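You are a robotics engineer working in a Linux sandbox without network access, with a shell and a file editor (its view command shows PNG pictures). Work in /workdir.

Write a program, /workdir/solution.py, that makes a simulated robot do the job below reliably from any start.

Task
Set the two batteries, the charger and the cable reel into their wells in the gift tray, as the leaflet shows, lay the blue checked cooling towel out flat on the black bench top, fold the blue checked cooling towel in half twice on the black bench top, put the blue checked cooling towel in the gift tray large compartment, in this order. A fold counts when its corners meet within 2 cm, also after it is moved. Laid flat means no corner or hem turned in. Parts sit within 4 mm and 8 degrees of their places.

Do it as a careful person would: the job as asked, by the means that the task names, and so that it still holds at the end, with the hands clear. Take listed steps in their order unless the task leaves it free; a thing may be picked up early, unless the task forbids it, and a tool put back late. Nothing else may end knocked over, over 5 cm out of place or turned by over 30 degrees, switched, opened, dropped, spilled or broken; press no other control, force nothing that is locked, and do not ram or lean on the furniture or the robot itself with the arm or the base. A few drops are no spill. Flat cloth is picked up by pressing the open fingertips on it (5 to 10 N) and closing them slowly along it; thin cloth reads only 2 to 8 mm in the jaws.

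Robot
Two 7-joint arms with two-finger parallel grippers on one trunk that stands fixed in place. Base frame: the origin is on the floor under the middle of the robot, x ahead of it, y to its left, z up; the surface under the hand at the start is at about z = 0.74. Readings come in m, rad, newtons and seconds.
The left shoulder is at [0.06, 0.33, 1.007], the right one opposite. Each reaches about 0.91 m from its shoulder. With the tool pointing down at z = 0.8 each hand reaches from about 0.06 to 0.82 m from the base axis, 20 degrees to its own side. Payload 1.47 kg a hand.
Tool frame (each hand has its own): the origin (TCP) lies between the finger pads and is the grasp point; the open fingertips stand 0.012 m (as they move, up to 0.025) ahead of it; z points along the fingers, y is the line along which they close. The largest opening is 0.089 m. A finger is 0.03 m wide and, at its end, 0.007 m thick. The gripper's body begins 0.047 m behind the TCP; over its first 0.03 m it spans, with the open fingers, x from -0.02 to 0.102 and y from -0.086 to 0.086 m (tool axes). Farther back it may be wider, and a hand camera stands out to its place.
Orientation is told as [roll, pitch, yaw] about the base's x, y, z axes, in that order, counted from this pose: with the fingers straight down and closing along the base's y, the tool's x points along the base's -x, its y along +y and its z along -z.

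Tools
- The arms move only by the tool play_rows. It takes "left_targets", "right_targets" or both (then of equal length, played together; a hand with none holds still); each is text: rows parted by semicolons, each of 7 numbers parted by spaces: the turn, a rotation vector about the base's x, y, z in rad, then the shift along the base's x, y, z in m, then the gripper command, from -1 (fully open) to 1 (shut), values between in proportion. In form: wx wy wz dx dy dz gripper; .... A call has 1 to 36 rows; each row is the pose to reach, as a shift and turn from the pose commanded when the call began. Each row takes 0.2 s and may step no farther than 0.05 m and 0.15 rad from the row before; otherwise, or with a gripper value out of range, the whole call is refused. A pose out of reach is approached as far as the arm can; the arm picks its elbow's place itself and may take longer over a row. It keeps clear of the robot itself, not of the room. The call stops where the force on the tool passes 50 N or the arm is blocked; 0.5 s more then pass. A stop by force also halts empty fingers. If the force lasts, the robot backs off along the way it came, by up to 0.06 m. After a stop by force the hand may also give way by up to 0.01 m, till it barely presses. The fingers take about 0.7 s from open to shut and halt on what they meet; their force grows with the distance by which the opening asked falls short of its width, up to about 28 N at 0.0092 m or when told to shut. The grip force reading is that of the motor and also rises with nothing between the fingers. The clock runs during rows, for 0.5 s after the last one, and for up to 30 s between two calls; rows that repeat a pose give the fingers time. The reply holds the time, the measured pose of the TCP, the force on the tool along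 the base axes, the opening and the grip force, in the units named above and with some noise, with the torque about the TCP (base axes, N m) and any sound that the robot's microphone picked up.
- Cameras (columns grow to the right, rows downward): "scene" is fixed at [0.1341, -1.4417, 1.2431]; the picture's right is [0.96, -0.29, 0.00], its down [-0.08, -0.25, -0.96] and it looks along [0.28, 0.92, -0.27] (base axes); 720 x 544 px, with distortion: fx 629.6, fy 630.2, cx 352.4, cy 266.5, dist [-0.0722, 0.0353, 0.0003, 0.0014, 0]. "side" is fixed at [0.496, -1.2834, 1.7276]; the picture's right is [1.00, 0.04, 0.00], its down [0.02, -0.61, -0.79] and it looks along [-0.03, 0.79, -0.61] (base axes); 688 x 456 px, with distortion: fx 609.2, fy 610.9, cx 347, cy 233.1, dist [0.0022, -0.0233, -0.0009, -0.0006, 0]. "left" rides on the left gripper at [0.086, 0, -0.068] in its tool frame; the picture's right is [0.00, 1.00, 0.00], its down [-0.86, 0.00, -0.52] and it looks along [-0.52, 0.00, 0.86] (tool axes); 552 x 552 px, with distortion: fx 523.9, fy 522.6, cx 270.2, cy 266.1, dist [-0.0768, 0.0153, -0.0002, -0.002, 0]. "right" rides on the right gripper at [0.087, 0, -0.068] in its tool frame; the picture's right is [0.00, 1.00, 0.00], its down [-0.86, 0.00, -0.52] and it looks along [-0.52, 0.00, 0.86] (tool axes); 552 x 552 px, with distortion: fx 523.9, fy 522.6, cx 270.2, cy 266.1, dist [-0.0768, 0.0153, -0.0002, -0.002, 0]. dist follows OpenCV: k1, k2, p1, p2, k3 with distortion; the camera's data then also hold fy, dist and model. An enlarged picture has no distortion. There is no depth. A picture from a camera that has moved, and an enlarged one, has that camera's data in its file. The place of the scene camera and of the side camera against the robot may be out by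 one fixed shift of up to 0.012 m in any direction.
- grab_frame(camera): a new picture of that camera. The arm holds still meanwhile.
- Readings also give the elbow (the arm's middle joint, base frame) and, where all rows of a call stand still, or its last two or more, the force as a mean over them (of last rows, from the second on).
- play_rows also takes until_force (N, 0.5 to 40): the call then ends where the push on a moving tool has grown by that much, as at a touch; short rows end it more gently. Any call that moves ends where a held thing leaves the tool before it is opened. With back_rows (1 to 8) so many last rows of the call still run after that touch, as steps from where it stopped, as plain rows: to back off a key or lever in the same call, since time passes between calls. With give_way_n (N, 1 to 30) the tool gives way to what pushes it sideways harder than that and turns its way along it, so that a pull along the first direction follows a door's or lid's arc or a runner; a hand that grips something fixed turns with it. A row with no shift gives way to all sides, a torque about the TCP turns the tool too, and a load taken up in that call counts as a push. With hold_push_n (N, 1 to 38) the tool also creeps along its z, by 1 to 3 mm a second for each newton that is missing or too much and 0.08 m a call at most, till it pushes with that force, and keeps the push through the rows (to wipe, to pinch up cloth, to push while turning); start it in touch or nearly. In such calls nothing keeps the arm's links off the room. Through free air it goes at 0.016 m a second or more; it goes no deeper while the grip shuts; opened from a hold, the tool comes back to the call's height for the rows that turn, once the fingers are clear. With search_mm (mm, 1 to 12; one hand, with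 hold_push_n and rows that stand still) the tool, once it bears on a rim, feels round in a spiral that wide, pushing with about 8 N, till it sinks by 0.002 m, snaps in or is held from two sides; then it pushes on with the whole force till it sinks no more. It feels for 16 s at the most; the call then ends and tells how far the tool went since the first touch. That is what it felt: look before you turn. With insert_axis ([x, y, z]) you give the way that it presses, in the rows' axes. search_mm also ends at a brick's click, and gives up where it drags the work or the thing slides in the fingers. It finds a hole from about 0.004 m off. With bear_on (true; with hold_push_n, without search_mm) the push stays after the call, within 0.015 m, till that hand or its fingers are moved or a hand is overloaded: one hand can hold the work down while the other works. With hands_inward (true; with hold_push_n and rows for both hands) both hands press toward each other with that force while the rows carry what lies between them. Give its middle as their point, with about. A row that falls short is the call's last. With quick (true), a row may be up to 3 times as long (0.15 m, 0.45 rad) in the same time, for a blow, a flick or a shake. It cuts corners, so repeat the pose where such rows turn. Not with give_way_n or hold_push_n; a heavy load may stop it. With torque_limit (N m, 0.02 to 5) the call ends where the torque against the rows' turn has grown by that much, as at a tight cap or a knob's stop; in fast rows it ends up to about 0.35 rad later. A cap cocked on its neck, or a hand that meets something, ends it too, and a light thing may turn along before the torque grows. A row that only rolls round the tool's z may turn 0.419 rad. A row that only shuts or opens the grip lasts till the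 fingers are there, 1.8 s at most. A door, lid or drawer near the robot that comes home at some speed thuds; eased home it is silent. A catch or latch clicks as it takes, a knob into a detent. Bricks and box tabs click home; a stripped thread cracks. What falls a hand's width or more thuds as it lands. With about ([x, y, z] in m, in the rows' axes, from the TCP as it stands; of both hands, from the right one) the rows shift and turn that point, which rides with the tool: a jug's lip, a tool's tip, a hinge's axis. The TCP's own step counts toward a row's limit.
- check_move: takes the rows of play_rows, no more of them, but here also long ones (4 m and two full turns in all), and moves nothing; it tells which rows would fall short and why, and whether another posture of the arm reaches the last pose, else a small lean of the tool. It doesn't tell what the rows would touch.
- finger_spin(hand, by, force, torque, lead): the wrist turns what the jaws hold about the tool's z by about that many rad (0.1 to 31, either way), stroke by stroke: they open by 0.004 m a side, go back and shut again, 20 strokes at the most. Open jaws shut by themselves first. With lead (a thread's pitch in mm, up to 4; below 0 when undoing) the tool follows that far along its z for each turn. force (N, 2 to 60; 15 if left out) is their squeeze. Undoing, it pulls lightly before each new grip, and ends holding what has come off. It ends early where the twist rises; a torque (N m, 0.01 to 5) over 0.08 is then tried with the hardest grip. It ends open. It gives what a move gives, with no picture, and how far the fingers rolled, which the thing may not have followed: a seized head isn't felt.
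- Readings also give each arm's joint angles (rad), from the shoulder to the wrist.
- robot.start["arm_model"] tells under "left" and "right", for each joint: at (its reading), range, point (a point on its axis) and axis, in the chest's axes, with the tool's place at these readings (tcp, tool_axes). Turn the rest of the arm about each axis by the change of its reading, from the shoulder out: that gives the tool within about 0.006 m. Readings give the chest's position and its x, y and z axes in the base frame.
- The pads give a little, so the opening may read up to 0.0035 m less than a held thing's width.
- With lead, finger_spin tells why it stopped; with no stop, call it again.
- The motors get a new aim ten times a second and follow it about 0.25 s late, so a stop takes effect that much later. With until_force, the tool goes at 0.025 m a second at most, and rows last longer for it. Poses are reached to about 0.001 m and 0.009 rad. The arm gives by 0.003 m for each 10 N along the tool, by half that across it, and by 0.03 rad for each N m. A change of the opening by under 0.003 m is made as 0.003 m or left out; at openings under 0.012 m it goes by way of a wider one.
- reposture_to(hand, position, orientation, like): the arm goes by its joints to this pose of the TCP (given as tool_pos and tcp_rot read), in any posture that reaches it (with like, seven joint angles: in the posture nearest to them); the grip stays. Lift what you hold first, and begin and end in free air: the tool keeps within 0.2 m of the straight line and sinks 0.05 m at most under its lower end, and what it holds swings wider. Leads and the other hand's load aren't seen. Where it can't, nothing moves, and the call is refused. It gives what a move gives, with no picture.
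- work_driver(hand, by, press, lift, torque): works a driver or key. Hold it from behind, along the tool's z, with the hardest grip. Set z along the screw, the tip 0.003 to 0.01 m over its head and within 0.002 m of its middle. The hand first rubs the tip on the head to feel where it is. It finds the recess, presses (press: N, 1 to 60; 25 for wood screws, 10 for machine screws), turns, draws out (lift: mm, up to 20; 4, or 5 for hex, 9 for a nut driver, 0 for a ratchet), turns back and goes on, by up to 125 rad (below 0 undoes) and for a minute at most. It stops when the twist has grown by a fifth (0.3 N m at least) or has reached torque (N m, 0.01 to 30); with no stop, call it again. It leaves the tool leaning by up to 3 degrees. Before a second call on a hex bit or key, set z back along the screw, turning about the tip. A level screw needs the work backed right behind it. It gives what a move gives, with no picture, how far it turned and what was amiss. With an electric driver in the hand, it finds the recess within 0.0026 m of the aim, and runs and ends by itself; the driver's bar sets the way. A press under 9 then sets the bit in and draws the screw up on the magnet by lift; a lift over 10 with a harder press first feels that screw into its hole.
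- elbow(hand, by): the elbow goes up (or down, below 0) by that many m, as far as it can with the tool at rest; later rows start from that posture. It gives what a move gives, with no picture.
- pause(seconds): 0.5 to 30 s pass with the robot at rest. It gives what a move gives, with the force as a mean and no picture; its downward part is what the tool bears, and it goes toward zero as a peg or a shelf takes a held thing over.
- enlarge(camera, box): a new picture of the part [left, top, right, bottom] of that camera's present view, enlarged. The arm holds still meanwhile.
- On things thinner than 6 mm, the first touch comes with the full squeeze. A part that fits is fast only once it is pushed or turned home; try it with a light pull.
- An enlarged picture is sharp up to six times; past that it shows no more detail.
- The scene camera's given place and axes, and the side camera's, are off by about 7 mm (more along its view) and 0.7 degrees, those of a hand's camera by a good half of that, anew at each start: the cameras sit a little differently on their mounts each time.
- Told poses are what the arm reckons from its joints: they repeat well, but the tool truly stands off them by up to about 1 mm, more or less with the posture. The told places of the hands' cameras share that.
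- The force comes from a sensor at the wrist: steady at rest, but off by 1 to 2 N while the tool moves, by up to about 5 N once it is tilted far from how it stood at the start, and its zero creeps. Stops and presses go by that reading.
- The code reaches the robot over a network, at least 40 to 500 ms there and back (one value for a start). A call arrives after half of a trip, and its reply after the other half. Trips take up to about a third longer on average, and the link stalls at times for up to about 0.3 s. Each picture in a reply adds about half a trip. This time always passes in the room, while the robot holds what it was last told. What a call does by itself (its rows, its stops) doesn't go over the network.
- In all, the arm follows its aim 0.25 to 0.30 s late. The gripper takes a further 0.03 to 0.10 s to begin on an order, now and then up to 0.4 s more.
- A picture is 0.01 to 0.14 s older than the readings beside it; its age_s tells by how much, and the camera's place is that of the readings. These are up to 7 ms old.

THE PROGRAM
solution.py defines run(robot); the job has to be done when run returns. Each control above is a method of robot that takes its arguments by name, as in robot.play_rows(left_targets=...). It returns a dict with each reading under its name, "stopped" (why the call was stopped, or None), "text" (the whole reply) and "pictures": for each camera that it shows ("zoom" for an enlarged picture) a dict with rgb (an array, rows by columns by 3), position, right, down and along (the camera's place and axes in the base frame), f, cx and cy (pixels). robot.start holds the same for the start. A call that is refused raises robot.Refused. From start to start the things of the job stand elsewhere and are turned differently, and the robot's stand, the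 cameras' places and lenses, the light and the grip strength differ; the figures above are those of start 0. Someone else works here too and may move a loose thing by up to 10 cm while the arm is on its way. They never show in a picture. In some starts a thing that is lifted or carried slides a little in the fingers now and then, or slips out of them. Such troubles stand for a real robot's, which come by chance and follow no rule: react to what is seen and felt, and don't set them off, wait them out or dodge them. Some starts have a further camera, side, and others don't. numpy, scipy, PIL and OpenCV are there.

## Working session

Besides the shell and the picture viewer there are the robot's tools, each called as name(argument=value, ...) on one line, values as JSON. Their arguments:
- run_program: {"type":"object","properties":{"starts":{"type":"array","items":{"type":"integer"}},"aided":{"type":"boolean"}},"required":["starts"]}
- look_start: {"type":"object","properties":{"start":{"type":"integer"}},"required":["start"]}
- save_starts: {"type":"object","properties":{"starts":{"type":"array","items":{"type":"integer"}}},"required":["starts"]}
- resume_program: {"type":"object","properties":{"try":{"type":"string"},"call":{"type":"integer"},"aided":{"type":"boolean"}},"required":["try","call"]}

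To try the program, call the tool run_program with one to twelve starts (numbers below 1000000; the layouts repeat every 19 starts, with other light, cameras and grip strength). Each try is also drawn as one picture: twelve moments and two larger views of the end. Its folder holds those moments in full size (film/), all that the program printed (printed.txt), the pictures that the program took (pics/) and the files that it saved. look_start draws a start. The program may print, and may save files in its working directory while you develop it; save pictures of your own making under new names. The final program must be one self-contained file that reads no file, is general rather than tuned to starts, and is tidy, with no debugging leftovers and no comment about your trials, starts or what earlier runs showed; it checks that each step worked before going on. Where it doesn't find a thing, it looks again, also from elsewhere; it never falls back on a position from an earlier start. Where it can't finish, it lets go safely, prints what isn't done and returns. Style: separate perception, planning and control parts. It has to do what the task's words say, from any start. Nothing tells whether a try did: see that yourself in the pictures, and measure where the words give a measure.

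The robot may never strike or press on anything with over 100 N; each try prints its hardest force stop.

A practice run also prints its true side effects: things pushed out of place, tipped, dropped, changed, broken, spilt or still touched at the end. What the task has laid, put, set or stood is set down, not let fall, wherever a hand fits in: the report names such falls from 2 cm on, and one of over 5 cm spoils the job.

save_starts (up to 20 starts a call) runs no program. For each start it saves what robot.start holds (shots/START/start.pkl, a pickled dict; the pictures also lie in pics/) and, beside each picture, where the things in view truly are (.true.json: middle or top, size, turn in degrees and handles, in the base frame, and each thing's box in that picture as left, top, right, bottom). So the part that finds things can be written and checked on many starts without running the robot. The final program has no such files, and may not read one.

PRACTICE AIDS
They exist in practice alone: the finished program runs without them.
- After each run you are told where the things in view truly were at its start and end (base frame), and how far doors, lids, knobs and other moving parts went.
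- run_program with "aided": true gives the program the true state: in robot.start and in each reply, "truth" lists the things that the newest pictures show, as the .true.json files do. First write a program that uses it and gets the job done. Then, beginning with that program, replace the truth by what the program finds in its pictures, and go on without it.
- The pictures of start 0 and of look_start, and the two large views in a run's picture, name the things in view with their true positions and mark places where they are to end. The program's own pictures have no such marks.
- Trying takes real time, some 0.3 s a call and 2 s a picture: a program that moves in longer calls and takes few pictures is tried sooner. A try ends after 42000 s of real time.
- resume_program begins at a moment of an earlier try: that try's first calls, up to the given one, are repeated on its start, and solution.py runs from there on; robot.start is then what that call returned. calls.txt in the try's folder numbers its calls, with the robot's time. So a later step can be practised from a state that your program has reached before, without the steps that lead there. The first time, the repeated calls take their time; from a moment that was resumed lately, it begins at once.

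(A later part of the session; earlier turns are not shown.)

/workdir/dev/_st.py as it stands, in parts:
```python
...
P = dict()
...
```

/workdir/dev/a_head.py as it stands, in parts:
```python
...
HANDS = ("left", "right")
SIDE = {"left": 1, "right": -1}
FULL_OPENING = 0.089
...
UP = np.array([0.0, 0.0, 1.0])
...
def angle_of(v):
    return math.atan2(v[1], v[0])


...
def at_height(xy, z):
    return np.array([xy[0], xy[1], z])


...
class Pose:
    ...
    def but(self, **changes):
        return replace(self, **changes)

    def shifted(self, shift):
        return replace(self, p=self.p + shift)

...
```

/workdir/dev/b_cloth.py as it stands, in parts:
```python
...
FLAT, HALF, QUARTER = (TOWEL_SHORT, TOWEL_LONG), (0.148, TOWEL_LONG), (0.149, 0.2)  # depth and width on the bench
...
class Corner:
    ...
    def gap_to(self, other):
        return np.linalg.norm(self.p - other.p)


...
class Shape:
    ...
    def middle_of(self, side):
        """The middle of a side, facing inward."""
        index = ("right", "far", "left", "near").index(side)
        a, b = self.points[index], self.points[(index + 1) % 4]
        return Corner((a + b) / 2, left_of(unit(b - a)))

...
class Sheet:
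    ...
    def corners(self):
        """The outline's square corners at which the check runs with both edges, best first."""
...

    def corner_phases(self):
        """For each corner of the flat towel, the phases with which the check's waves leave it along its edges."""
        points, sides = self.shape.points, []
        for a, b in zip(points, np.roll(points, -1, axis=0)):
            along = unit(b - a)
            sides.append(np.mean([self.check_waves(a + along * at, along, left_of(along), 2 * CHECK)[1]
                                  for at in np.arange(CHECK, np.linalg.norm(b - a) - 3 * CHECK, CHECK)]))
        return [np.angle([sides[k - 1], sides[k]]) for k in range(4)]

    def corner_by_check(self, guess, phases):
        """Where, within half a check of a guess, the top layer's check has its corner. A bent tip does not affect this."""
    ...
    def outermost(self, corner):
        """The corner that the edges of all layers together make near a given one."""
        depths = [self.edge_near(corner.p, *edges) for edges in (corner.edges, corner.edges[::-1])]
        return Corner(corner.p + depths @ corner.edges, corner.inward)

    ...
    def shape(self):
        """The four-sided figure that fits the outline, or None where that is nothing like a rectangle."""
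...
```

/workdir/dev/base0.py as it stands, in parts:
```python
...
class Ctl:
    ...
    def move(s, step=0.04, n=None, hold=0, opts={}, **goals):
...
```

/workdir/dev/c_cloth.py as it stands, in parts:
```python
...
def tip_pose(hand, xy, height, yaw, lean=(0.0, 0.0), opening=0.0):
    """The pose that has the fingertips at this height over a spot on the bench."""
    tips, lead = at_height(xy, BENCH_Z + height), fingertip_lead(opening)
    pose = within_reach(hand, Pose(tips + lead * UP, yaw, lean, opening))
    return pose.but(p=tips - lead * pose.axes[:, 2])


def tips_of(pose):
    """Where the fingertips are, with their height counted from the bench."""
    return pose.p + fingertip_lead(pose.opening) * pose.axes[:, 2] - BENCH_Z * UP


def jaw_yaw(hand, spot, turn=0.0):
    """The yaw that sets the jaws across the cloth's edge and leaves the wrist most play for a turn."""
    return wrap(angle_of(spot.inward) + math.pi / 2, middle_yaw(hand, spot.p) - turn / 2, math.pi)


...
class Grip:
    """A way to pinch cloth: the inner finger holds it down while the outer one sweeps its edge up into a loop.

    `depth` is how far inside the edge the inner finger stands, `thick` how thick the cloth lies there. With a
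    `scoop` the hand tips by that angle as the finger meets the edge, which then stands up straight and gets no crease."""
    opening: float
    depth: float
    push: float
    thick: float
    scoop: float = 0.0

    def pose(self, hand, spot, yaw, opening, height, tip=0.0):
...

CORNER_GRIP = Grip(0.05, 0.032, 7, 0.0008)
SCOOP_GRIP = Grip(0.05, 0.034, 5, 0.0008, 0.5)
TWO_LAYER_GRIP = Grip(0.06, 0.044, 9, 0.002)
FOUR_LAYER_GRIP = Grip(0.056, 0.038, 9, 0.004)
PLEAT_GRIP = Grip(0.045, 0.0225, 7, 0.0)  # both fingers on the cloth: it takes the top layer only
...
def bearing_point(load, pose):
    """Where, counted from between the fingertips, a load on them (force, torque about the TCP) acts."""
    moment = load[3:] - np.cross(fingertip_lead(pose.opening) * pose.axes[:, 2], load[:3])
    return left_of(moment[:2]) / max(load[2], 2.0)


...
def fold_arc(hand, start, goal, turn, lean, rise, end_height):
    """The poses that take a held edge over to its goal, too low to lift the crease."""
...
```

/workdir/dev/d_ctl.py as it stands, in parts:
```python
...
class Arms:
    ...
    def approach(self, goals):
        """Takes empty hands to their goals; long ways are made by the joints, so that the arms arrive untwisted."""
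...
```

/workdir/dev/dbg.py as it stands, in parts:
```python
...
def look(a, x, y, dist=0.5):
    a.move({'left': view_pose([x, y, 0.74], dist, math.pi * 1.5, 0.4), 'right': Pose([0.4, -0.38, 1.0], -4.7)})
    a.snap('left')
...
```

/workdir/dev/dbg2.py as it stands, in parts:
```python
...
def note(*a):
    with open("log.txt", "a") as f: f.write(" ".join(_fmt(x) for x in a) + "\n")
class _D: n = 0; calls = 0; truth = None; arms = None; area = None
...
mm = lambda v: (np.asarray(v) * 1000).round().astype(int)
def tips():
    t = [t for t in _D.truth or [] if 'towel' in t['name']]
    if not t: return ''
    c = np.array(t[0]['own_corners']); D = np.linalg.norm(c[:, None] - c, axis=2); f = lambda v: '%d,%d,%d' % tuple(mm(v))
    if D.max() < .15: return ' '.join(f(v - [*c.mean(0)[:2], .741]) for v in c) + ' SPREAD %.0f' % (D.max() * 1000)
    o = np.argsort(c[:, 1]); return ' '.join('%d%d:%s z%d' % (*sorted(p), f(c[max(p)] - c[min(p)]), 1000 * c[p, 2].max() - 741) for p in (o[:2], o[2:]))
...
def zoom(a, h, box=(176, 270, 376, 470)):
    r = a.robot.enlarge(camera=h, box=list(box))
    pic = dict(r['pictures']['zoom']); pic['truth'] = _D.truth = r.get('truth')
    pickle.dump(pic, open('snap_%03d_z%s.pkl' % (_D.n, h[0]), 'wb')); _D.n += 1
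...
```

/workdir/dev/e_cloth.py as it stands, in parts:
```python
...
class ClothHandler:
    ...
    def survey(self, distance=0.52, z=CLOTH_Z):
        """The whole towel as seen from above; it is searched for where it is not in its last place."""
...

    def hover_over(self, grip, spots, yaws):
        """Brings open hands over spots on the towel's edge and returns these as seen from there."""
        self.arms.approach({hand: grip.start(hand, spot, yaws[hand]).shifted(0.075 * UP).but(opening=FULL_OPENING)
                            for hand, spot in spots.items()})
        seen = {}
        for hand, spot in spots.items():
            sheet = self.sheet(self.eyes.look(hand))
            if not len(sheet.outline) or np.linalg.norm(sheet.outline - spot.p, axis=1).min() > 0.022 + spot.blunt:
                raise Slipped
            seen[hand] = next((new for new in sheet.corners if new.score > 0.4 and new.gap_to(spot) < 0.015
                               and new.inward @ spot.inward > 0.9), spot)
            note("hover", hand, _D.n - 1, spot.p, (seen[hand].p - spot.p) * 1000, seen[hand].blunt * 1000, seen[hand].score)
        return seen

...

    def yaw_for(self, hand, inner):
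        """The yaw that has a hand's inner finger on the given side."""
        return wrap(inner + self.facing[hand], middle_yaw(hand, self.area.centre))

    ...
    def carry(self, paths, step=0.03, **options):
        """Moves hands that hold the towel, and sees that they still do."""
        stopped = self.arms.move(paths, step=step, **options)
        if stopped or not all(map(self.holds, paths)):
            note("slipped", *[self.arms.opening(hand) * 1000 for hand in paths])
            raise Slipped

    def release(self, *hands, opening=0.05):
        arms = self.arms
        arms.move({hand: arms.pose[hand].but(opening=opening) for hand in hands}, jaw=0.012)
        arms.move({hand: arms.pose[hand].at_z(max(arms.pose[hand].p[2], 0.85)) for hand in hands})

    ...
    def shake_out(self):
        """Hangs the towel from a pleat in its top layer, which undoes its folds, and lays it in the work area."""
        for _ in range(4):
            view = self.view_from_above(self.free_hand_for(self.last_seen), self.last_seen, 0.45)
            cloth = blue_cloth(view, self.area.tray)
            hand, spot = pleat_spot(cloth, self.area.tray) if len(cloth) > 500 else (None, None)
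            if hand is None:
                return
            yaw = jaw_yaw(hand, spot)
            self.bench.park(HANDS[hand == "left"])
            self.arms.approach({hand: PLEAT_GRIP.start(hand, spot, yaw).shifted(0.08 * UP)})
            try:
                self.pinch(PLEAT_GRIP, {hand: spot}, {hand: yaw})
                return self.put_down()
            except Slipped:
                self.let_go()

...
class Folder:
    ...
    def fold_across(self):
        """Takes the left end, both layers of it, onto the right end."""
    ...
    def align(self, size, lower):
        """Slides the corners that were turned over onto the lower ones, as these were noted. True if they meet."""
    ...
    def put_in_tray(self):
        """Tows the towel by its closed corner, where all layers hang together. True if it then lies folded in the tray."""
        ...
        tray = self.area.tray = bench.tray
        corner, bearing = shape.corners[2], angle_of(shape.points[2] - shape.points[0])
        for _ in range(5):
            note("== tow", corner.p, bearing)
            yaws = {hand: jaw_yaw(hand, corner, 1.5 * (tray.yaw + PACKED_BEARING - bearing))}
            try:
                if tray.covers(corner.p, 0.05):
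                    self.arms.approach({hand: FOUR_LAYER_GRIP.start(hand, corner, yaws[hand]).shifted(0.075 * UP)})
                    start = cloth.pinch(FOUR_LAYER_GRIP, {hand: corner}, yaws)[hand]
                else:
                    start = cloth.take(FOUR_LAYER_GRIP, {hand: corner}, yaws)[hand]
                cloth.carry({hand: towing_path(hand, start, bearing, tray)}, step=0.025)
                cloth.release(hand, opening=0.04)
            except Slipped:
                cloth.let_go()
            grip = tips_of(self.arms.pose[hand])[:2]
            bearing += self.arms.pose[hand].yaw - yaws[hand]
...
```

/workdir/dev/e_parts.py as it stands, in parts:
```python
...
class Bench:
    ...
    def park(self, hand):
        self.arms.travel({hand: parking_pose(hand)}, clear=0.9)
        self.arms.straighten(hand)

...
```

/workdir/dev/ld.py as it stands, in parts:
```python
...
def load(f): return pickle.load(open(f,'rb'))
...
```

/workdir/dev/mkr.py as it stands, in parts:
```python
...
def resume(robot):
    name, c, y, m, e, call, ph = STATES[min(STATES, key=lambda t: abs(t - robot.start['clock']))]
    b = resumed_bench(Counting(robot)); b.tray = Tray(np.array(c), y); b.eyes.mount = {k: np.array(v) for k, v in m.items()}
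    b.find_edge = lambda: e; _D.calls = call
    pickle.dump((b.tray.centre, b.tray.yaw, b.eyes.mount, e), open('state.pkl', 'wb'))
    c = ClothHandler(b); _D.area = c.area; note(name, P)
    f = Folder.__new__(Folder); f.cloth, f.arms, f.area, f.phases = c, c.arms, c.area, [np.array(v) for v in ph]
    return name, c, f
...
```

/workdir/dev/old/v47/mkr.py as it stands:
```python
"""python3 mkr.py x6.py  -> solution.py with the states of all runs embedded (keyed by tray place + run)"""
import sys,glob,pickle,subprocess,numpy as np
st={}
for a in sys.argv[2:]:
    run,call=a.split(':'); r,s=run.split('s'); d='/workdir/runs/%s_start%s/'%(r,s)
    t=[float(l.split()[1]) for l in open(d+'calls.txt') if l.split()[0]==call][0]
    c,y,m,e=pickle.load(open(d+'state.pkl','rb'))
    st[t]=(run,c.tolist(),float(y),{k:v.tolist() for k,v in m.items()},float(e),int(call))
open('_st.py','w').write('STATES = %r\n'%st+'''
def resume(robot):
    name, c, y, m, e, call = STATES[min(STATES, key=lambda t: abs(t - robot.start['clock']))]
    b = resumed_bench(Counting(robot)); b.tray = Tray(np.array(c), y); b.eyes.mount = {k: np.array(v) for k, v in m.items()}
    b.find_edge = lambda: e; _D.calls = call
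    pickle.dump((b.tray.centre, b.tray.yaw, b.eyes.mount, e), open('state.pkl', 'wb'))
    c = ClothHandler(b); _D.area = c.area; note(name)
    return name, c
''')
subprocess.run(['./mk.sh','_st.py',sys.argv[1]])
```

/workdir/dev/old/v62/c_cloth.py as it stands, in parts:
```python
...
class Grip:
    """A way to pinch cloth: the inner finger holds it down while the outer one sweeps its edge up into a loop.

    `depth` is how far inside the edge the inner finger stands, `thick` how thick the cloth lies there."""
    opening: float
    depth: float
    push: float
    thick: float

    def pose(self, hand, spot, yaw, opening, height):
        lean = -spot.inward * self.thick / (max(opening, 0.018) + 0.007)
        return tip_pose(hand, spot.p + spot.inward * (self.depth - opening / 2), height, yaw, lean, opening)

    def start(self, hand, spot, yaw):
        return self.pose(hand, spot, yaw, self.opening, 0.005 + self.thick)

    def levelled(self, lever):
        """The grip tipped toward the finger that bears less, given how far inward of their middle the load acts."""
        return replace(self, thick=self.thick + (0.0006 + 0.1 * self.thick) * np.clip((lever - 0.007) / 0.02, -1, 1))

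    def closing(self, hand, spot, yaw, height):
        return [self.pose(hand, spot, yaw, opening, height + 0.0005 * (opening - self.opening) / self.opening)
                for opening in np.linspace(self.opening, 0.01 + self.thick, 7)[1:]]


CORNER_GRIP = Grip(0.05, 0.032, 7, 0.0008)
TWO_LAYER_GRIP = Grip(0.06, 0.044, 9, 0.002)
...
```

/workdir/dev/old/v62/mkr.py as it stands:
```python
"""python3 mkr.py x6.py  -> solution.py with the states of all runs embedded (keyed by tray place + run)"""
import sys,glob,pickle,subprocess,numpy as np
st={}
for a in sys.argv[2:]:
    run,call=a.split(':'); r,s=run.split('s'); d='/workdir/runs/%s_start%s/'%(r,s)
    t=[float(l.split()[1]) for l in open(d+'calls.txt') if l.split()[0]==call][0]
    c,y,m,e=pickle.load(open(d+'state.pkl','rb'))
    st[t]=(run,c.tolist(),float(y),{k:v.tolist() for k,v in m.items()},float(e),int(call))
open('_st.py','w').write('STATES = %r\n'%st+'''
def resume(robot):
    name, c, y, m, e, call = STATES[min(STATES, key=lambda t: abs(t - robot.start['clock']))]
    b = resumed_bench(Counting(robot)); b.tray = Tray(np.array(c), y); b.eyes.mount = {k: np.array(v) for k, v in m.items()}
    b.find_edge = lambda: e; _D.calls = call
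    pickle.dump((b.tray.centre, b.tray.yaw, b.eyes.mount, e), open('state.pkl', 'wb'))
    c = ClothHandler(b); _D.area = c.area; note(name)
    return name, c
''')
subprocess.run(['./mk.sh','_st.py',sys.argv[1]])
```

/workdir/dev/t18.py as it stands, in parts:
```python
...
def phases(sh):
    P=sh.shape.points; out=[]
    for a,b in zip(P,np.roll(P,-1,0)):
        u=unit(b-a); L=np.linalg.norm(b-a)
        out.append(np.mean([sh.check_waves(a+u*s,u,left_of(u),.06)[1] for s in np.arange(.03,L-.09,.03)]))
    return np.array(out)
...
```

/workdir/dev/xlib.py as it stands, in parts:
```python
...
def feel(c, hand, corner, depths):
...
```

```bash
cd /workdir/dev; cat t21.py; cat t18.py | head -20; cat lg.sh mk.sh; python3 t21.py 2>&1 | tail -40
```

```text
from t18 import *
r=lambda v:(np.asarray(v)*1000).round().astype(int)
for d in sorted(glob.glob('/workdir/runs/048_*/')+glob.glob('/workdir/runs/063_*/')):
    L=[l for l in open(d+'log.txt') if l.startswith(('survey','== fold_l'))]
    for i,l in enumerate(L):
        if l.startswith('== fold_l') and L[i-1].startswith('survey'):
            n=int(L[i-1].split()[1]); sh,p=sheet_of(glob.glob(d+'snap_%03d_*.pkl'%n)[0]); C=np.array(tw(p)['own_corners'])
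            cs=list(map(sh.corner_by_check,sh.shape.corners,sh.corner_phases())); out=[]
            n2=int(L[i+1].split()[1]); C2=np.array(tw(load(glob.glob(d+'snap_%03d_*.pkl'%n2)[0]))['own_corners'])
            for k,(c,s) in enumerate(zip(cs,sh.shape.corners)):
                j=np.argmin(np.linalg.norm(C[:,:2]-c.p,axis=1)); out.append('%s#%d in%2d z%2d b%2d'%(('NR','FR','FL','NL')[k],j,r((C[j,:2]-c.p)@c.inward),r(C[j,2]-.741),r(s.blunt))+(' ->z%2d'%r(C2[j,2]-.741) if k in(1,2) else ''))
            print(d[-12:-1],n,' | '.join(out))
from env import *
import re
def sheet_of(f,z=CLOTH_Z):
    p=load(f); v=View(p,p['mount']); e,c,y=p['area']; a=WorkArea(e,Tray(c,y))
    return Sheet(v,functools.partial(a.shows_bench,v),z),p
def phases(sh):
    P=sh.shape.points; out=[]
    for a,b in zip(P,np.roll(P,-1,0)):
        u=unit(b-a); L=np.linalg.norm(b-a)
        out.append(np.mean([sh.check_waves(a+u*s,u,left_of(u),.06)[1] for s in np.arange(.03,L-.09,.03)]))
    return np.array(out)
def find(sh,p,first,second,ph1,ph2,skip=.03):
    for _ in range(2):
        w=sh.check_waves(p+skip*(first+second),first,second,.06)*np.exp(-2j*math.pi*skip/CHECK)
        d=-np.angle(w/np.array([ph1,ph2]))*CHECK/2/math.pi
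        p=p+d[0]*first+d[1]*second
    return p,np.abs(w)
if __name__=='__main__':
  for d in sorted(glob.glob('/workdir/runs/%s/'%sys.argv[1])):
    L=[l for l in open(d+'log.txt') if l.startswith(('survey','released'))]
#!/bin/bash
# lg.sh GLOB [exclude-regex]
for d in /workdir/runs/$1; do echo "== $(basename $d)"; (grep -q '^edge' $d/log.txt && sed -n '/^edge/,$p' $d/log.txt || cat $d/log.txt) | grep -v "${2:-^  span\|^hover}" | sed 's/\b0\.\([0-9]\)/.\1/g' | cut -c1-200; done
#!/bin/bash
cd /workdir/dev; cat a_head.py b_see.py b_tray.py $(ls b_cloth.py 2>/dev/null) c_plan.py $(ls c_cloth.py 2>/dev/null) d_ctl.py e_parts.py $(ls e_cloth.py 2>/dev/null) dbg2.py "$@" > ../solution.py; python3 -m py_compile ../solution.py
048_start20 49 NR#1 in 7 z 9 b 5 | FR#0 in 9 z 3 b 4 ->z 1 | FL#3 in 9 z11 b 2 ->z 3 | NL#2 in 0 z 3 b 1
048_start21 41 NR#1 in 7 z 8 b 5 | FR#0 in10 z13 b 3 ->z 6 | FL#3 in 4 z 9 b 0 ->z 2 | NL#2 in 1 z 0 b 1
048_start23 41 NR#1 in-1 z 1 b 2 | FR#0 in12 z 5 b 5 ->z 1 | FL#3 in 6 z 9 b 1 ->z 3 | NL#2 in-1 z 2 b 1
048_start24 50 NR#3 in 3 z 1 b 5 | FR#2 in 8 z14 b 0 ->z 4 | FL#1 in 7 z11 b 0 ->z 6 | NL#0 in 6 z 9 b 3
048_start25 42 NR#1 in 5 z 5 b 5 | FR#0 in10 z11 b 1 ->z 4 | FL#3 in15 z 9 b 6 ->z 0 | NL#2 in 1 z 4 b 1
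048_start25 68 NR#1 in 8 z 7 b 6 | FR#0 in15 z16 b 5 ->z 0 | FL#3 in 8 z 6 b 3 ->z 2 | NL#2 in 2 z 8 b 2
048_start26 43 NR#1 in 6 z 7 b 6 | FR#0 in 8 z11 b 0 ->z 3 | FL#3 in 7 z 9 b 1 ->z 7 | NL#2 in 1 z 1 b 1
048_start26 78 NR#0 in 2 z 1 b 0 | FR#1 in11 z 0 b 9 ->z12 | FL#2 in 4 z 1 b 2 ->z 0 | NL#3 in 7 z 4 b 3
063_start21 41 NR#1 in 4 z 0 b 5 | FR#0 in 8 z 9 b 2 ->z15 | FL#3 in 7 z 8 b 3 ->z 2 | NL#2 in 2 z 0 b 2
063_start22 40 NR#1 in 3 z 1 b 4 | FR#0 in17 z15 b 4 ->z 1 | FL#3 in 7 z10 b 3 ->z17 | NL#2 in-2 z 2 b 1
063_start25 41 NR#1 in 7 z 5 b 6 | FR#0 in 7 z 0 b 5 ->z12 | FL#3 in 5 z 9 b 3 ->z 3 | NL#2 in 2 z 3 b 0
063_start25 64 NR#0 in 4 z 6 b 4 | FR#1 in 8 z 6 b 5 ->z 5 | FL#2 in 5 z 2 b 3 ->z12 | NL#3 in 6 z 0 b 4
063_start26 53 NR#3 in 9 z 8 b 6 | FR#2 in 3 z 0 b 1 ->z 7 | FL#1 in 7 z10 b 1 ->z 7 | NL#0 in 2 z 3 b 1
063_start26 79 NR#3 in 9 z 8 b 6 | FR#2 in 6 z 0 b 4 ->z22 | FL#1 in11 z 1 b 7 ->z14 | NL#0 in 2 z 5 b 1
```

```bash
cd /workdir/runs; sed -n '/^edge/,$p' 063_start26/log.txt | cut -c1-210 | grep -v "span\|touch\|press\|slid" | tail -50
```

```text
hover right 66 [0.412 0.028] [-4.37   9.302] 1.480 0.449
pinched 2.400
< lay_triangle snap 67 t 865 real 2089 True
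second 67 () [[0.603,0.309,0.755],[0.437,0.27,0.749],[0.56,-0.067,0.744],[0.529,0.006,0.751]] 0.330 
hover right 68 [ 0.56  -0.068] [-5.452 -4.856] 3.356 1.178
pinched 2.400
< lay_triangle snap 69 t 908 real 2274 True
second 69 () [[0.603,0.31,0.757],[0.434,0.265,0.749],[0.564,-0.061,0.751],[0.53,0.011,0.744]] 0.310 
hover right 70 [ 0.563 -0.062] [-5.814 -0.34 ] 0.000 0.938
pinched 2.400
< lay_triangle snap 71 t 955 real 2498 True
survey 72 call 540 0.333 None [[0.599,0.315,0.762],[0.416,0.267,0.749],[0.574,-0.064,0.748],[0.534,0.008,0.747]] 0.340 
first True
hover left 73 [0.414 0.268] [-0.005 -0.303] 3.512 1.171
pinched 2.800
< trail snap 74 t 1008 real 2624 None
second 74 ((0.994 0.436)) [[0.48,0.248,0.741],[0.447,0.434,0.771],[0.414,0.095,0.756],[0.472,0.0,0.741]] 0.520 
hover right 75 [ 0.472 -0.002] [-3.402  0.783] 1.432 1.170
pinched 2.000
< lay_triangle snap 76 t 1050 real 2768 True
second 76 ((1.350 0.374) (1.282 0.227)) [[0.376,0.223,0.745],[0.547,0.374,0.763],[0.321,0.076,0.748],[0.563,-0.073,0.741]] 0.600 
hover right 77 [0.317 0.077] [ 0.55  -0.078] 2.934 1.353
pinched 2.400
on top (2.723 0.347)
< lay_out snap 78 t 1098 real 2970 True
survey 78 call 612 0.998 ([293. 391. 296. 397.] 6 (7 3 13 0)) [[0.279,0.412,0.746],[0.56,0.396,0.751],[0.564,0.02,0.741],[0.281,0.023,0.75]] 0.980 
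survey 79 call 633 0.996 ([291. 391. 296. 396.] 3 (6 4 7 1)) [[0.279,0.412,0.746],[0.565,0.402,0.742],[0.564,0.02,0.741],[0.282,0.022,0.749]] 0.980 
== fold_lengthwise
hover left 80 [0.573 0.41 ] [ 0.582 -4.912] 9.126 0.866
hover right 81 [0.569 0.016] [-6.345  0.714] 3.817 1.120
pinched 2.400 2.000
survey 82 call 658 0.504 ([147. 395. 147. 402.] 2 (6 0 0 5)) 23:-8,-13,-14 z22 01:16,-6,9 z14
align ([-8  3] 1.440) ([ 2 -4] 1.403)
survey 83 call 672 0.505 ([148. 396. 145. 402.] 1 (5 0 1 6)) 23:-1,1,-1 z9 01:6,-2,9 z9
align ([0 3] 1.451) ([-3  0] 1.420)
== fold_across
hover left 84 [0.35  0.416] [0. 0.] 0.000 0.000
pinched 3.600
survey 85 call 691 0.258 ([147. 200. 149. 203.] 2 (5 0 1 0)) 1,12,34 30,11,3 -15,-11,10 -16,-11,8 SPREAD 50
survey 86 call 717 0.251 ([151. 197. 144. 197.] 1 (6 0 0 0)) -19,-1,5 39,16,4 -10,-8,7 -12,-8,6 SPREAD 60
align ([ 4 -7] 1.431)
survey 87 call 726 0.250 ([147. 197. 145. 198.] 2 (3 0 0 0)) -17,-4,7 39,16,3 -11,-5,6 -13,-6,6 SPREAD 60
align ([0 0] 1.441)
== tow [0.423 0.214] 0.932
hover right 90 [0.423 0.214] [ 1.378 -6.14 ] 0.015 1.256
pinched 4.800
packed 91 (([ 0.467 -0.223] 2.962 0.194 0.138) [-0.093 -0.013] [0.115 0.149]) [[0.392,-0.144,0.769],[0.404,-0.199,0.748],[0.39,-0.146,0.758],[0.389,-0.146,0.756]] 0.260 spread 60
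align tray 92 [-4  1] 1.428 -2,15,28 10,-40,7 -4,13,17 -5,13,15 SPREAD 60
< put_in_tray snap 93 t 1383 real 3719 True
END 1389.000 3722.198
```

```bash
cd /workdir/dev; cat x14.py; ./lg.sh '064*' '^  \|^hover\|^survey' | head -70
```

```text
def corners_rel(tag, corner, hand_tip=None):
    t = [t for t in _D.truth or [] if 'towel' in t['name']]
    if not t: return note(tag, 'no truth')
    c = np.array(t[0]['own_corners']); d = np.linalg.norm(c[:, None] - c, axis=2).max()
    f = lambda v: '%d,%d,%d' % (*mm(corner.edges @ (v[:2] - corner.p)), mm(v[2] - .741))
    note(tag, _D.n - 1, ' '.join(map(f, c)), 'SPREAD %.0f' % (d * 1000), '' if hand_tip is None else 'tips ' + f(hand_tip + BENCH_Z * UP))
def feel(c, hand, corner, depths):
    a, yaw, out = c.arms, jaw_yaw(hand, corner), []
    at = lambda d, h: tip_pose(hand, corner.p + d * corner.inward, h, yaw)
    a.approach({hand: at(depths[0], .04)})
    for d in depths:
        a.move({hand: at(d, .016)}, step=.015); a.move({hand: at(d, .012)}, settle=3); f0 = a.force(hand)[2]
        a.move({hand: at(d, 0.)}, step=.002, until_force=3)
        z = tips_of(a.pose[hand])[2]
        a.move({hand: a.pose[hand]}, settle=5, hold_push_n=4)
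        out.append('%d:%.1f/%.1f(%.1f)' % (mm(d), z * 1000, tips_of(a.pose[hand])[2] * 1000, a.force(hand)[2] - f0))
        a.move({hand: at(d, .016)})
    a.move({hand: at(d, .07)}); note('feel', *out)
def run(robot):
    name, c, f = resume(robot); a = c.arms
    sheet = f.sheet = c.sheet(c.eyes.look('left'), .743); shape = sheet.shape; c.last_seen = shape.middle
    grip = replace(TWO_LAYER_GRIP, depth=P.get('depth', .044))
    corner = sheet.outermost(shape.corners[0]); ex, ey = corner.edges
    spot, target = shape.middle_of("left"), shape.middle_of("right")
    off = P.get('off', 0.)
    spot, target = replace(spot, p=spot.p - off * ex), replace(target, p=target.p - off * ex)
    start = c.take(grip, {"left": spot}, {"left": jaw_yaw("left", spot)})["left"]
    turn = wrap(angle_of(-target.inward) - angle_of(spot.inward))
    goal = target.p + (grip.depth + P.get('inset', 0.004)) * target.inward
    lean = -P.get('lean', .3) * ey - P.get('roll', 0.) * ex
    if P.get('path') is None:
        path = fold_arc("left", start, goal, turn, lean, 0.09, 0.02)
    else:
        o = tips_of(start)[:2]
        path = [tip_pose('left', o + (goal - o) * s - dx * ex, h, start.yaw + turn * s, lean * l) for s, h, dx, l in P['path']]
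    def shot(tag):
        scene(c, tips_of(a.pose['left']) + [0, 0, .73], 45); corners_rel(tag, corner, tips_of(a.pose['left']))
    c.carry({'left': path[:3]}, step=.025); shot('a')
    c.carry({'left': path[3:-1]}, step=.025); shot('b')
    c.carry({'left': path[-1:]}, step=.012); shot('c')
    c.release("left", opening=0.04); c.last_seen = (shape.middle + target.p) / 2
    f.sheet = c.survey(0.36); corners_rel('released', corner)
    if P.get('brush', 1):
        f.brush_flap(corner); f.sheet = c.survey(0.36, .746); corners_rel('brushed', corner)
    if P.get('feel'):
        c.bench.park('right'); feel(c, 'left', corner, [.012, .024, .036, .048, .06, .08])
== 064_start22
063s22 {'off': .022, 'feel': 1}
pinched 7.200
a 2 0,7,0 6,7,0 3,216,86 18,199,113 SPREAD 226 tips 52,206,89
b 3 0,7,0 6,7,0 4,86,30 18,66,54 SPREAD 85 tips 52,75,30
c 4 0,7,0 6,7,0 4,61,19 17,41,42 SPREAD 57 tips 52,49,19
released 5 0,7,1 6,7,0 3,34,33 10,16,9 SPREAD 43 
STOP stopped in row 3 (left hand): the held thing left the tool; the commanded pose is now the measured one 542.500 [.369 .189 .834]
brushed 6 -1,8,0 6,7,0 -4,11,16 9,20,3 SPREAD 20 
feel 12:4.5/4.0(3.9) 24:6.3/6.0(3.8) 36:5.9/5.5(4.0) 48:5.4/4.9(3.8) 60:4.8/4.3(4.0) 80:4.1/3.8(4.1)
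```

```bash
cd /workdir/dev; cat sub.py; mkdir -p old/v67 && cp *.py old/v67/; cat > /tmp/p.py <<'EOF'
from sub import *
s=open('c_cloth.py').read()
a=s.index('    `depth` is how far inside the edge the inner finger stands'); b=s.index('CORNER_GRIP = Grip(')
s=s[:a]+'''    `depth` is how far inside the edge the inner finger stands, `thick` how thick the cloth lies there."""
    opening: float
    depth: float
    push: float
    thick: float

    def pose(self, hand, spot, yaw, opening, height):
        lean = -self.thick / (max(opening, 0.018) + 0.007)
        return tip_pose(hand, spot.p + spot.inward * (self.depth - opening / 2), height, yaw, lean * spot.inward, opening)

    def start(self, hand, spot, yaw):
        return self.pose(hand, spot, yaw, self.opening, 0.005 + self.thick)

    def levelled(self, lever):
        """The grip tipped toward the finger that bears less, given how far inward of their middle the load acts."""
        return replace(self, thick=self.thick + (0.0006 + 0.1 * self.thick) * np.clip((lever - 0.007) / 0.02, -1, 1))

    def closing(self, hand, spot, yaw, height):
        return [self.pose(hand, spot, yaw, opening, height + 0.0005 * (opening - self.opening) / self.opening)
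                for opening in np.linspace(self.opening, 0.01 + self.thick, 7)[1:]]


'''+s[b:]
s=s.replace('SCOOP_GRIP = Grip(0.05, 0.034, 5, 0.0008, 0.5)\n','TIP_GRIP = Grip(0.04, 0.022, 5, 0.0008)  # takes a tip that stands up by its faces\n')
open('c_cloth.py','w').write(s)
s=open('e_cloth.py').read()
a=s.index('    def hover_over('); b=s.index('    def yaw_for(')
s=s[:a]+'''    def hover_over(self, grips, spots, yaws):
        """Brings open hands over spots on the towel's edge and returns these as seen from there."""
        self.arms.approach({hand: grips[hand].start(hand, spot, yaws[hand]).shifted(0.075 * UP).but(opening=FULL_OPENING)
                            for hand, spot in spots.items()})
        seen = {}
        for hand, spot in spots.items():
            sheet = self.sheet(self.eyes.look(hand))
            if not len(sheet.outline) or np.linalg.norm(sheet.outline - spot.p, axis=1).min() > 0.022 + spot.blunt:
                raise Slipped
            seen[hand] = sheet.corner_near(spot)
            note("hover", hand, _D.n - 1, spot.p, (seen[hand].p - spot.p) * 1000, seen[hand].blunt * 1000, seen[hand].score)
        return seen

    def press_on(self, grips, spots, yaws):
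        """Sets the open fingertips down and tips each hand until both its fingers bear.

        Returns the grips as they then are."""
        arms, push = self.arms, max(grip.push for grip in grips.values())
        starts = {hand: grips[hand].start(hand, spot, yaws[hand]) for hand, spot in spots.items()}
        arms.move({hand: pose.shifted(0.02 * UP) for hand, pose in starts.items()}, step=0.02, settle=2)
        unloaded = {hand: arms.load(hand) for hand in spots}
        arms.move(starts, step=0.01)
        for _ in range(7):
            arms.move({hand: grips[hand].pose(hand, spot, yaws[hand], grips[hand].opening, tips_of(arms.pose[hand])[2])
                       for hand, spot in spots.items()}, settle=3, hold_push_n=push)
            levers = {hand: bearing_point(arms.load(hand) - unloaded[hand], arms.pose[hand]) @ spot.inward
                      for hand, spot in spots.items()}
            note("  touch", *[(grips[h].thick * 1000, tips_of(arms.pose[h])[2] * 1000, (arms.load(h) - unloaded[h])[2], levers[h] * 1000) for h in spots])
            uneven = [hand for hand in spots if not -0.05 < levers[hand] < 0.012]
            if not uneven:
                break
            grips = grips | {hand: grips[hand].levelled(levers[hand]) for hand in uneven}
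        return grips

    def take(self, grip, spots, yaws):
        grips = dict.fromkeys(spots, grip)
        return self.pinch(grips, self.hover_over(grips, spots, yaws), yaws)

    def pinch(self, grips, spots, yaws):
        """Pinches the towel at some spots and lifts them a little. Returns the hands' poses at the pinch."""
        arms = self.arms
        grips = self.press_on(grips, spots, yaws)
        arms.move({hand: grips[hand].closing(hand, spot, yaws[hand], tips_of(arms.pose[hand])[2])
                   for hand, spot in spots.items()}, hold_push_n=max(grip.push for grip in grips.values()))
        arms.move({hand: arms.pose[hand].shifted(0.002 * UP) for hand in spots})
        arms.move({hand: arms.pose[hand].but(opening=0.0) for hand in spots})
        note("pinched", *[arms.opening(hand) * 1000 for hand in spots])
        pinched = {hand: arms.pose[hand] for hand in spots}
        self.carry({hand: tip_pose(hand, tips_of(pose) + at_height(spots[hand].inward * 0.003, 0.0), 0.02, pose.yaw)
                    for hand, pose in pinched.items()})
        self.facing.update({hand: yaws[hand] - angle_of(spot.inward) for hand, spot in spots.items()})
        return pinched

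'''+s[b:]
s=s.replace('self.pinch(PLEAT_GRIP, {hand: spot}','self.pinch({hand: PLEAT_GRIP}, {hand: spot}').replace('cloth.pinch(FOUR_LAYER_GRIP, {hand','cloth.pinch({hand: FOUR_LAYER_GRIP}, {hand').replace('SCOOP_GRIP','CORNER_GRIP')
open('e_cloth.py','w').write(s)
s=open('b_cloth.py').read()
s=s.replace('''    def corner_phases(self):''','''    def corner_near(self, guess):
        """The outline's corner that matches a guess, or else the guess."""
        return next((corner for corner in self.corners if corner.score > 0.4 and corner.gap_to(guess) < 0.015
                     and corner.inward @ guess.inward > 0.9), guess)

    def corner_phases(self):''')
open('b_cloth.py','w').write(s)
EOF
PYTHONPATH=. python3 /tmp/p.py
cat > x18.py <<'EOF'
def run(robot):
    name, c, f = resume(robot); a = c.arms
    sheet = f.sheet = c.sheet(c.eyes.look('left')); c.last_seen = sheet.shape.middle
    near_right, far_right, far_left, near_left = map(sheet.corner_by_check, sheet.shape.corners, f.phases)
    spots, targets = {"left": far_left, "right": far_right}, {"left": near_left, "right": near_right}
    turns = {hand: -SIDE[hand] * math.pi / 2 for hand in HANDS}; yaws = {h: jaw_yaw(h, spots[h], turns[h]) for h in HANDS}
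    grips = {'left': replace(TIP_GRIP, **P.get('left', {})), 'right': replace(TIP_GRIP, **P.get('right', {}))}
    c.hover_over(grips, spots, yaws)
    for h, k in (('left', 2), ('right', 1)):
        q = c.sheet(c.eyes.look(h)).corner_by_check(spots[h], f.phases[k]); note('check', mm(q.p - spots[h].p), q.score)
    short = 0.007 * sheet.shape.middle_of("near").inward
    starts = c.pinch(grips, spots, yaws)
    paths = {h: fold_arc(h, starts[h], t.p + (grips[h].depth - .002) * t.inward + short, turns[h], -P.get('lean', .45) * t.inward, 0.1, P.get('end', .012)) for h, t in targets.items()}
    c.carry(paths, step=0.02)
    for h in HANDS: zoom(a, h, (126, 230, 426, 530))
    note('end', tips())
    c.release(*HANDS, opening=0.04)
    c.last_seen = (sheet.shape.middle + sheet.shape.middle_of("near").p) / 2
    if not P.get('go'): return c.survey()
    if not f.align(HALF, [near_left, near_right]) or not f.fold_across(): return
    c.bench.park('right'); feel(c, 'left', f.sheet.outermost(f.sheet.shape.corners[0]), [.015, .03, .045, .08])
    if P['go'] > 1: note(f.put_in_tray())
EOF
python3 mkr.py x18.py 'lean=.45'
```

```text
def sub(f,a,b,n=1):
    s=open(f).read(); assert s.count(a)>=1,(f,a); open(f,'w').write(s.replace(a,b) if n==0 else s.replace(a,b,n))
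def between(f,a,b,new):
    s=open(f).read(); i=s.index(a); j=s.index(b,i) if b else len(s); open(f,'w').write(s[:i]+new+s[j:])
```

resume_program(try="063_start22", call=199, aided=true)

```text
start 22: the program crashed; ended at 409 s after 19 calls; force stops 0; side effects: gt towel is still touched; picture: runs/068_start22/film.png
truly, at the start (base frame, m): gift battery middle [0.286, -0.175, 0.749], turned 32.0 degrees; gift battery middle [0.322, -0.037, 0.749], turned 176.0 degrees; charger middle [0.314, -0.354, 0.751], turned 91.0 degrees; cable reel middle [0.31, 0.077, 0.749], turned -21.0 degrees; blue checked cooling towel middle [0.591, 0.446, 0.757], its own corners [[0.529, 0.506, 0.741], [0.492, 0.44, 0.741], [0.719, 0.453, 0.742], [0.753, 0.472, 0.741]], 29% lying open; black bench top top [0.62, 0.13, 0.74], turned 90.0 degrees; gift tray large compartment top [0.51, -0.141, 0.744], turned -90.0 degrees; gift tray middle [0.51, -0.19, 0.755], turned -90.0 degrees
truly, at the end (base frame, m): gift battery middle [0.458, -0.29, 0.753], turned 0.0 degrees; gift battery middle [0.416, -0.291, 0.753], turned 0.0 degrees; charger middle [0.518, -0.29, 0.755], turned -89.0 degrees; cable reel middle [0.59, -0.29, 0.753], turned -56.0 degrees; blue checked cooling towel middle [0.44, 0.229, 0.741], its own corners [[0.584, 0.038, 0.752], [0.298, 0.031, 0.742], [0.291, 0.428, 0.743], [0.572, 0.413, 0.768]], 100% lying open; black bench top top [0.62, 0.13, 0.74], turned 90.0 degrees; gift tray large compartment top [0.51, -0.141, 0.744], turned -90.0 degrees; gift tray middle [0.51, -0.19, 0.755], turned -90.0 degrees; leaflet middle [0.849, -0.127, 0.873], turned -93.0 degrees
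Traceback (most recent call last):
  File "solution.py", line 2279, in run
    starts = c.pinch(grips, spots, yaws)
  File "solution.py", line 2262, in _p
    r = _pinch(s, grip, spots, yaws)
  File "solution.py", line 1708, in pinch
    self.carry({hand: tip_pose(hand, tips_of(pose) + at_height(spots[hand].inward * 0.003, 0.0), 0.02, pose.yaw)
    ~~~~~~~~~~^^^^^^^^^^^^^^^^^^^^^^^^^^^^^^^^^^^^^^^^^^^^^^^^^^^^^^^^^^^^^^^^^^^^^^^^^^^^^^^^^^^^^^^^^^^^^^^^^^
  File "solution.py", line 1725, in carry
    raise Slipped
<run_path>.Slipped
```

```bash
cd /workdir/dev; ./lg.sh "$(ls ../runs | tail -1)" '^  span'
```

```text
== 068_start22
063s22 {'lean': .45}
hover left 1 [.589 .425] [ 1.168 -1.311] 6.500 1.058
hover right 2 [.59  .031] [-11.743   4.585] 5.300 .836
check [0 1] 1.420
check [-1  1] 1.316
  touch (.800 1.319 2.890 61.387) (.800 1.721 3.530 40.014)
  touch (1.480 1.125 4.860 24.420) (1.480 1.528 3.940 42.300)
  touch (2.131 1.339 4.840 -22.119) (2.228 1.434 4.400 10.956)
pinched 2.000 .000
slipped 2.000 .000
```

```bash
cd /workdir/dev; ls ../runs/068_start22; cat raw.py
```

```text
calls.txt
film
film.png
log.txt
pics
printed.txt
snap_000_left.pkl
snap_001_left.pkl
snap_002_right.pkl
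snap_003_left.pkl
snap_004_right.pkl
solution.py
state.pkl
from ld import *
ims=[];lab=[]
for a in sys.argv[3:]:
    run,nums=a.split(':'); r,s=run.split('s')
    for n in nums.split(','):
        p=load(glob.glob('/workdir/runs/%s_start%s/snap_%03d_*.pkl'%(r,s,int(n)))[0])
        ims.append(marked(p)); lab.append('%s:%s'%(run,n))
mont('/workdir/v/a.jpg',ims,int(sys.argv[1]),int(sys.argv[2]),labels=lab)
```

```bash
cd /workdir/dev; python3 mkr.py x18.py 'lean=.45,right=dict(opening=.05,depth=.032,push=7),go=1'
```

```text
(no output)
```

resume_program(try="063_start22", call=199, aided=true)

```text
start 22: the program ran to its end; ended at 531 s after 79 calls; force stops 0; side effects: none; picture: runs/069_start22/film.png
truly, at the start (base frame, m): gift battery middle [0.286, -0.175, 0.749], turned 32.0 degrees; gift battery middle [0.322, -0.037, 0.749], turned 176.0 degrees; charger middle [0.314, -0.354, 0.751], turned 91.0 degrees; cable reel middle [0.31, 0.077, 0.749], turned -21.0 degrees; blue checked cooling towel middle [0.591, 0.446, 0.757], its own corners [[0.529, 0.506, 0.741], [0.492, 0.44, 0.741], [0.719, 0.453, 0.742], [0.753, 0.472, 0.741]], 29% lying open; black bench top top [0.62, 0.13, 0.74], turned 90.0 degrees; gift tray large compartment top [0.51, -0.141, 0.744], turned -90.0 degrees; gift tray middle [0.51, -0.19, 0.755], turned -90.0 degrees
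truly, at the end (base frame, m): gift battery middle [0.458, -0.29, 0.753], turned 0.0 degrees; gift battery middle [0.416, -0.291, 0.753], turned 0.0 degrees; charger middle [0.518, -0.29, 0.755], turned -89.0 degrees; cable reel middle [0.59, -0.29, 0.753], turned -56.0 degrees; blue checked cooling towel middle [0.349, 0.145, 0.749], its own corners [[0.292, 0.041, 0.742], [0.297, 0.032, 0.741], [0.269, 0.214, 0.769], [0.331, 0.099, 0.755]], 30% lying open; black bench top top [0.62, 0.13, 0.74], turned 90.0 degrees; gift tray large compartment top [0.51, -0.141, 0.744], turned -90.0 degrees
```

```bash
cd /workdir/dev; ./lg.sh "$(ls ../runs | tail -1)" '^  span'
```

```text
== 069_start22
063s22 {'lean': .45, 'right': {'opening': .05, 'depth': .032, 'push': 7}, 'go': 1}
hover left 1 [.589 .425] [ .787 -.363] 6.835 1.068
hover right 2 [.59  .031] [-11.071   3.83 ] 5.928 .842
check [0 1] 1.420
check [-1  1] 1.315
  touch (.800 1.221 5.640 38.089) (.800 1.538 5.900 29.428)
  touch (1.480 1.025 7.270 7.999) (1.480 1.639 6.390 22.197)
  touch (1.480 1.026 7.250 7.346) (2.048 1.543 6.980 7.059)
pinched 2.000 2.000
gripped 6 [-2  1  8] [1 2 2]
end 01:-23,-18,-13 z14 23:19,-12,16 z19
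survey 9 call 230 .536 ([156. 397. 157. 394.] 4 (3 0 2 0)) 01:-20,-10,-2 z3 23:15,-12,0 z2
align ([-16   9] 1.472) ([-18 -11] 1.410)
  press (3.397 [-.32  .12  2.46]) (4.000 [-.29 -1.06  2.26])
  slid (4.073 [ .8 -1.5  2.5]) (4.170 [1.2 .3 1.8])
survey 10 call 244 .512 ([147. 399. 149. 398.] 2 (6 1 2 0)) 01:-9,2,-1 z1 23:4,-6,2 z3
align ([-4  3] 1.470) ([-8  2] 1.448)
  press (3.778 [-.11  .02  2.27]) (4.009 [-.35 -.94  2.25])
  slid (4.274 [.4 .5 2. ]) (3.970 [1.  .4 2.3])
survey 11 call 258 .507 ([145. 401. 149. 396.] 4 (3 4 3 0)) 01:-1,-1,-2 z2 23:1,-3,2 z3
align ([-2  0] 1.476) ([2 0] 1.459)
hover left 12 [.354 .427] [0. 0.] .000 .000
  touch (2.000 .886 12.490 2.478)
pinched 3.600
gripped 13 [-44   8  -6]
survey 14 call 278 .297 ([137. 190. 187. 255.] 60 (0 2 6 20)) 01:5,-9,-1 z1 23:62,-115,-14 z28
```

```bash
cd /workdir/dev; python3 raw.py 3 500 069s22:5,6,11,12,13,14
```

```text
(no output)
```

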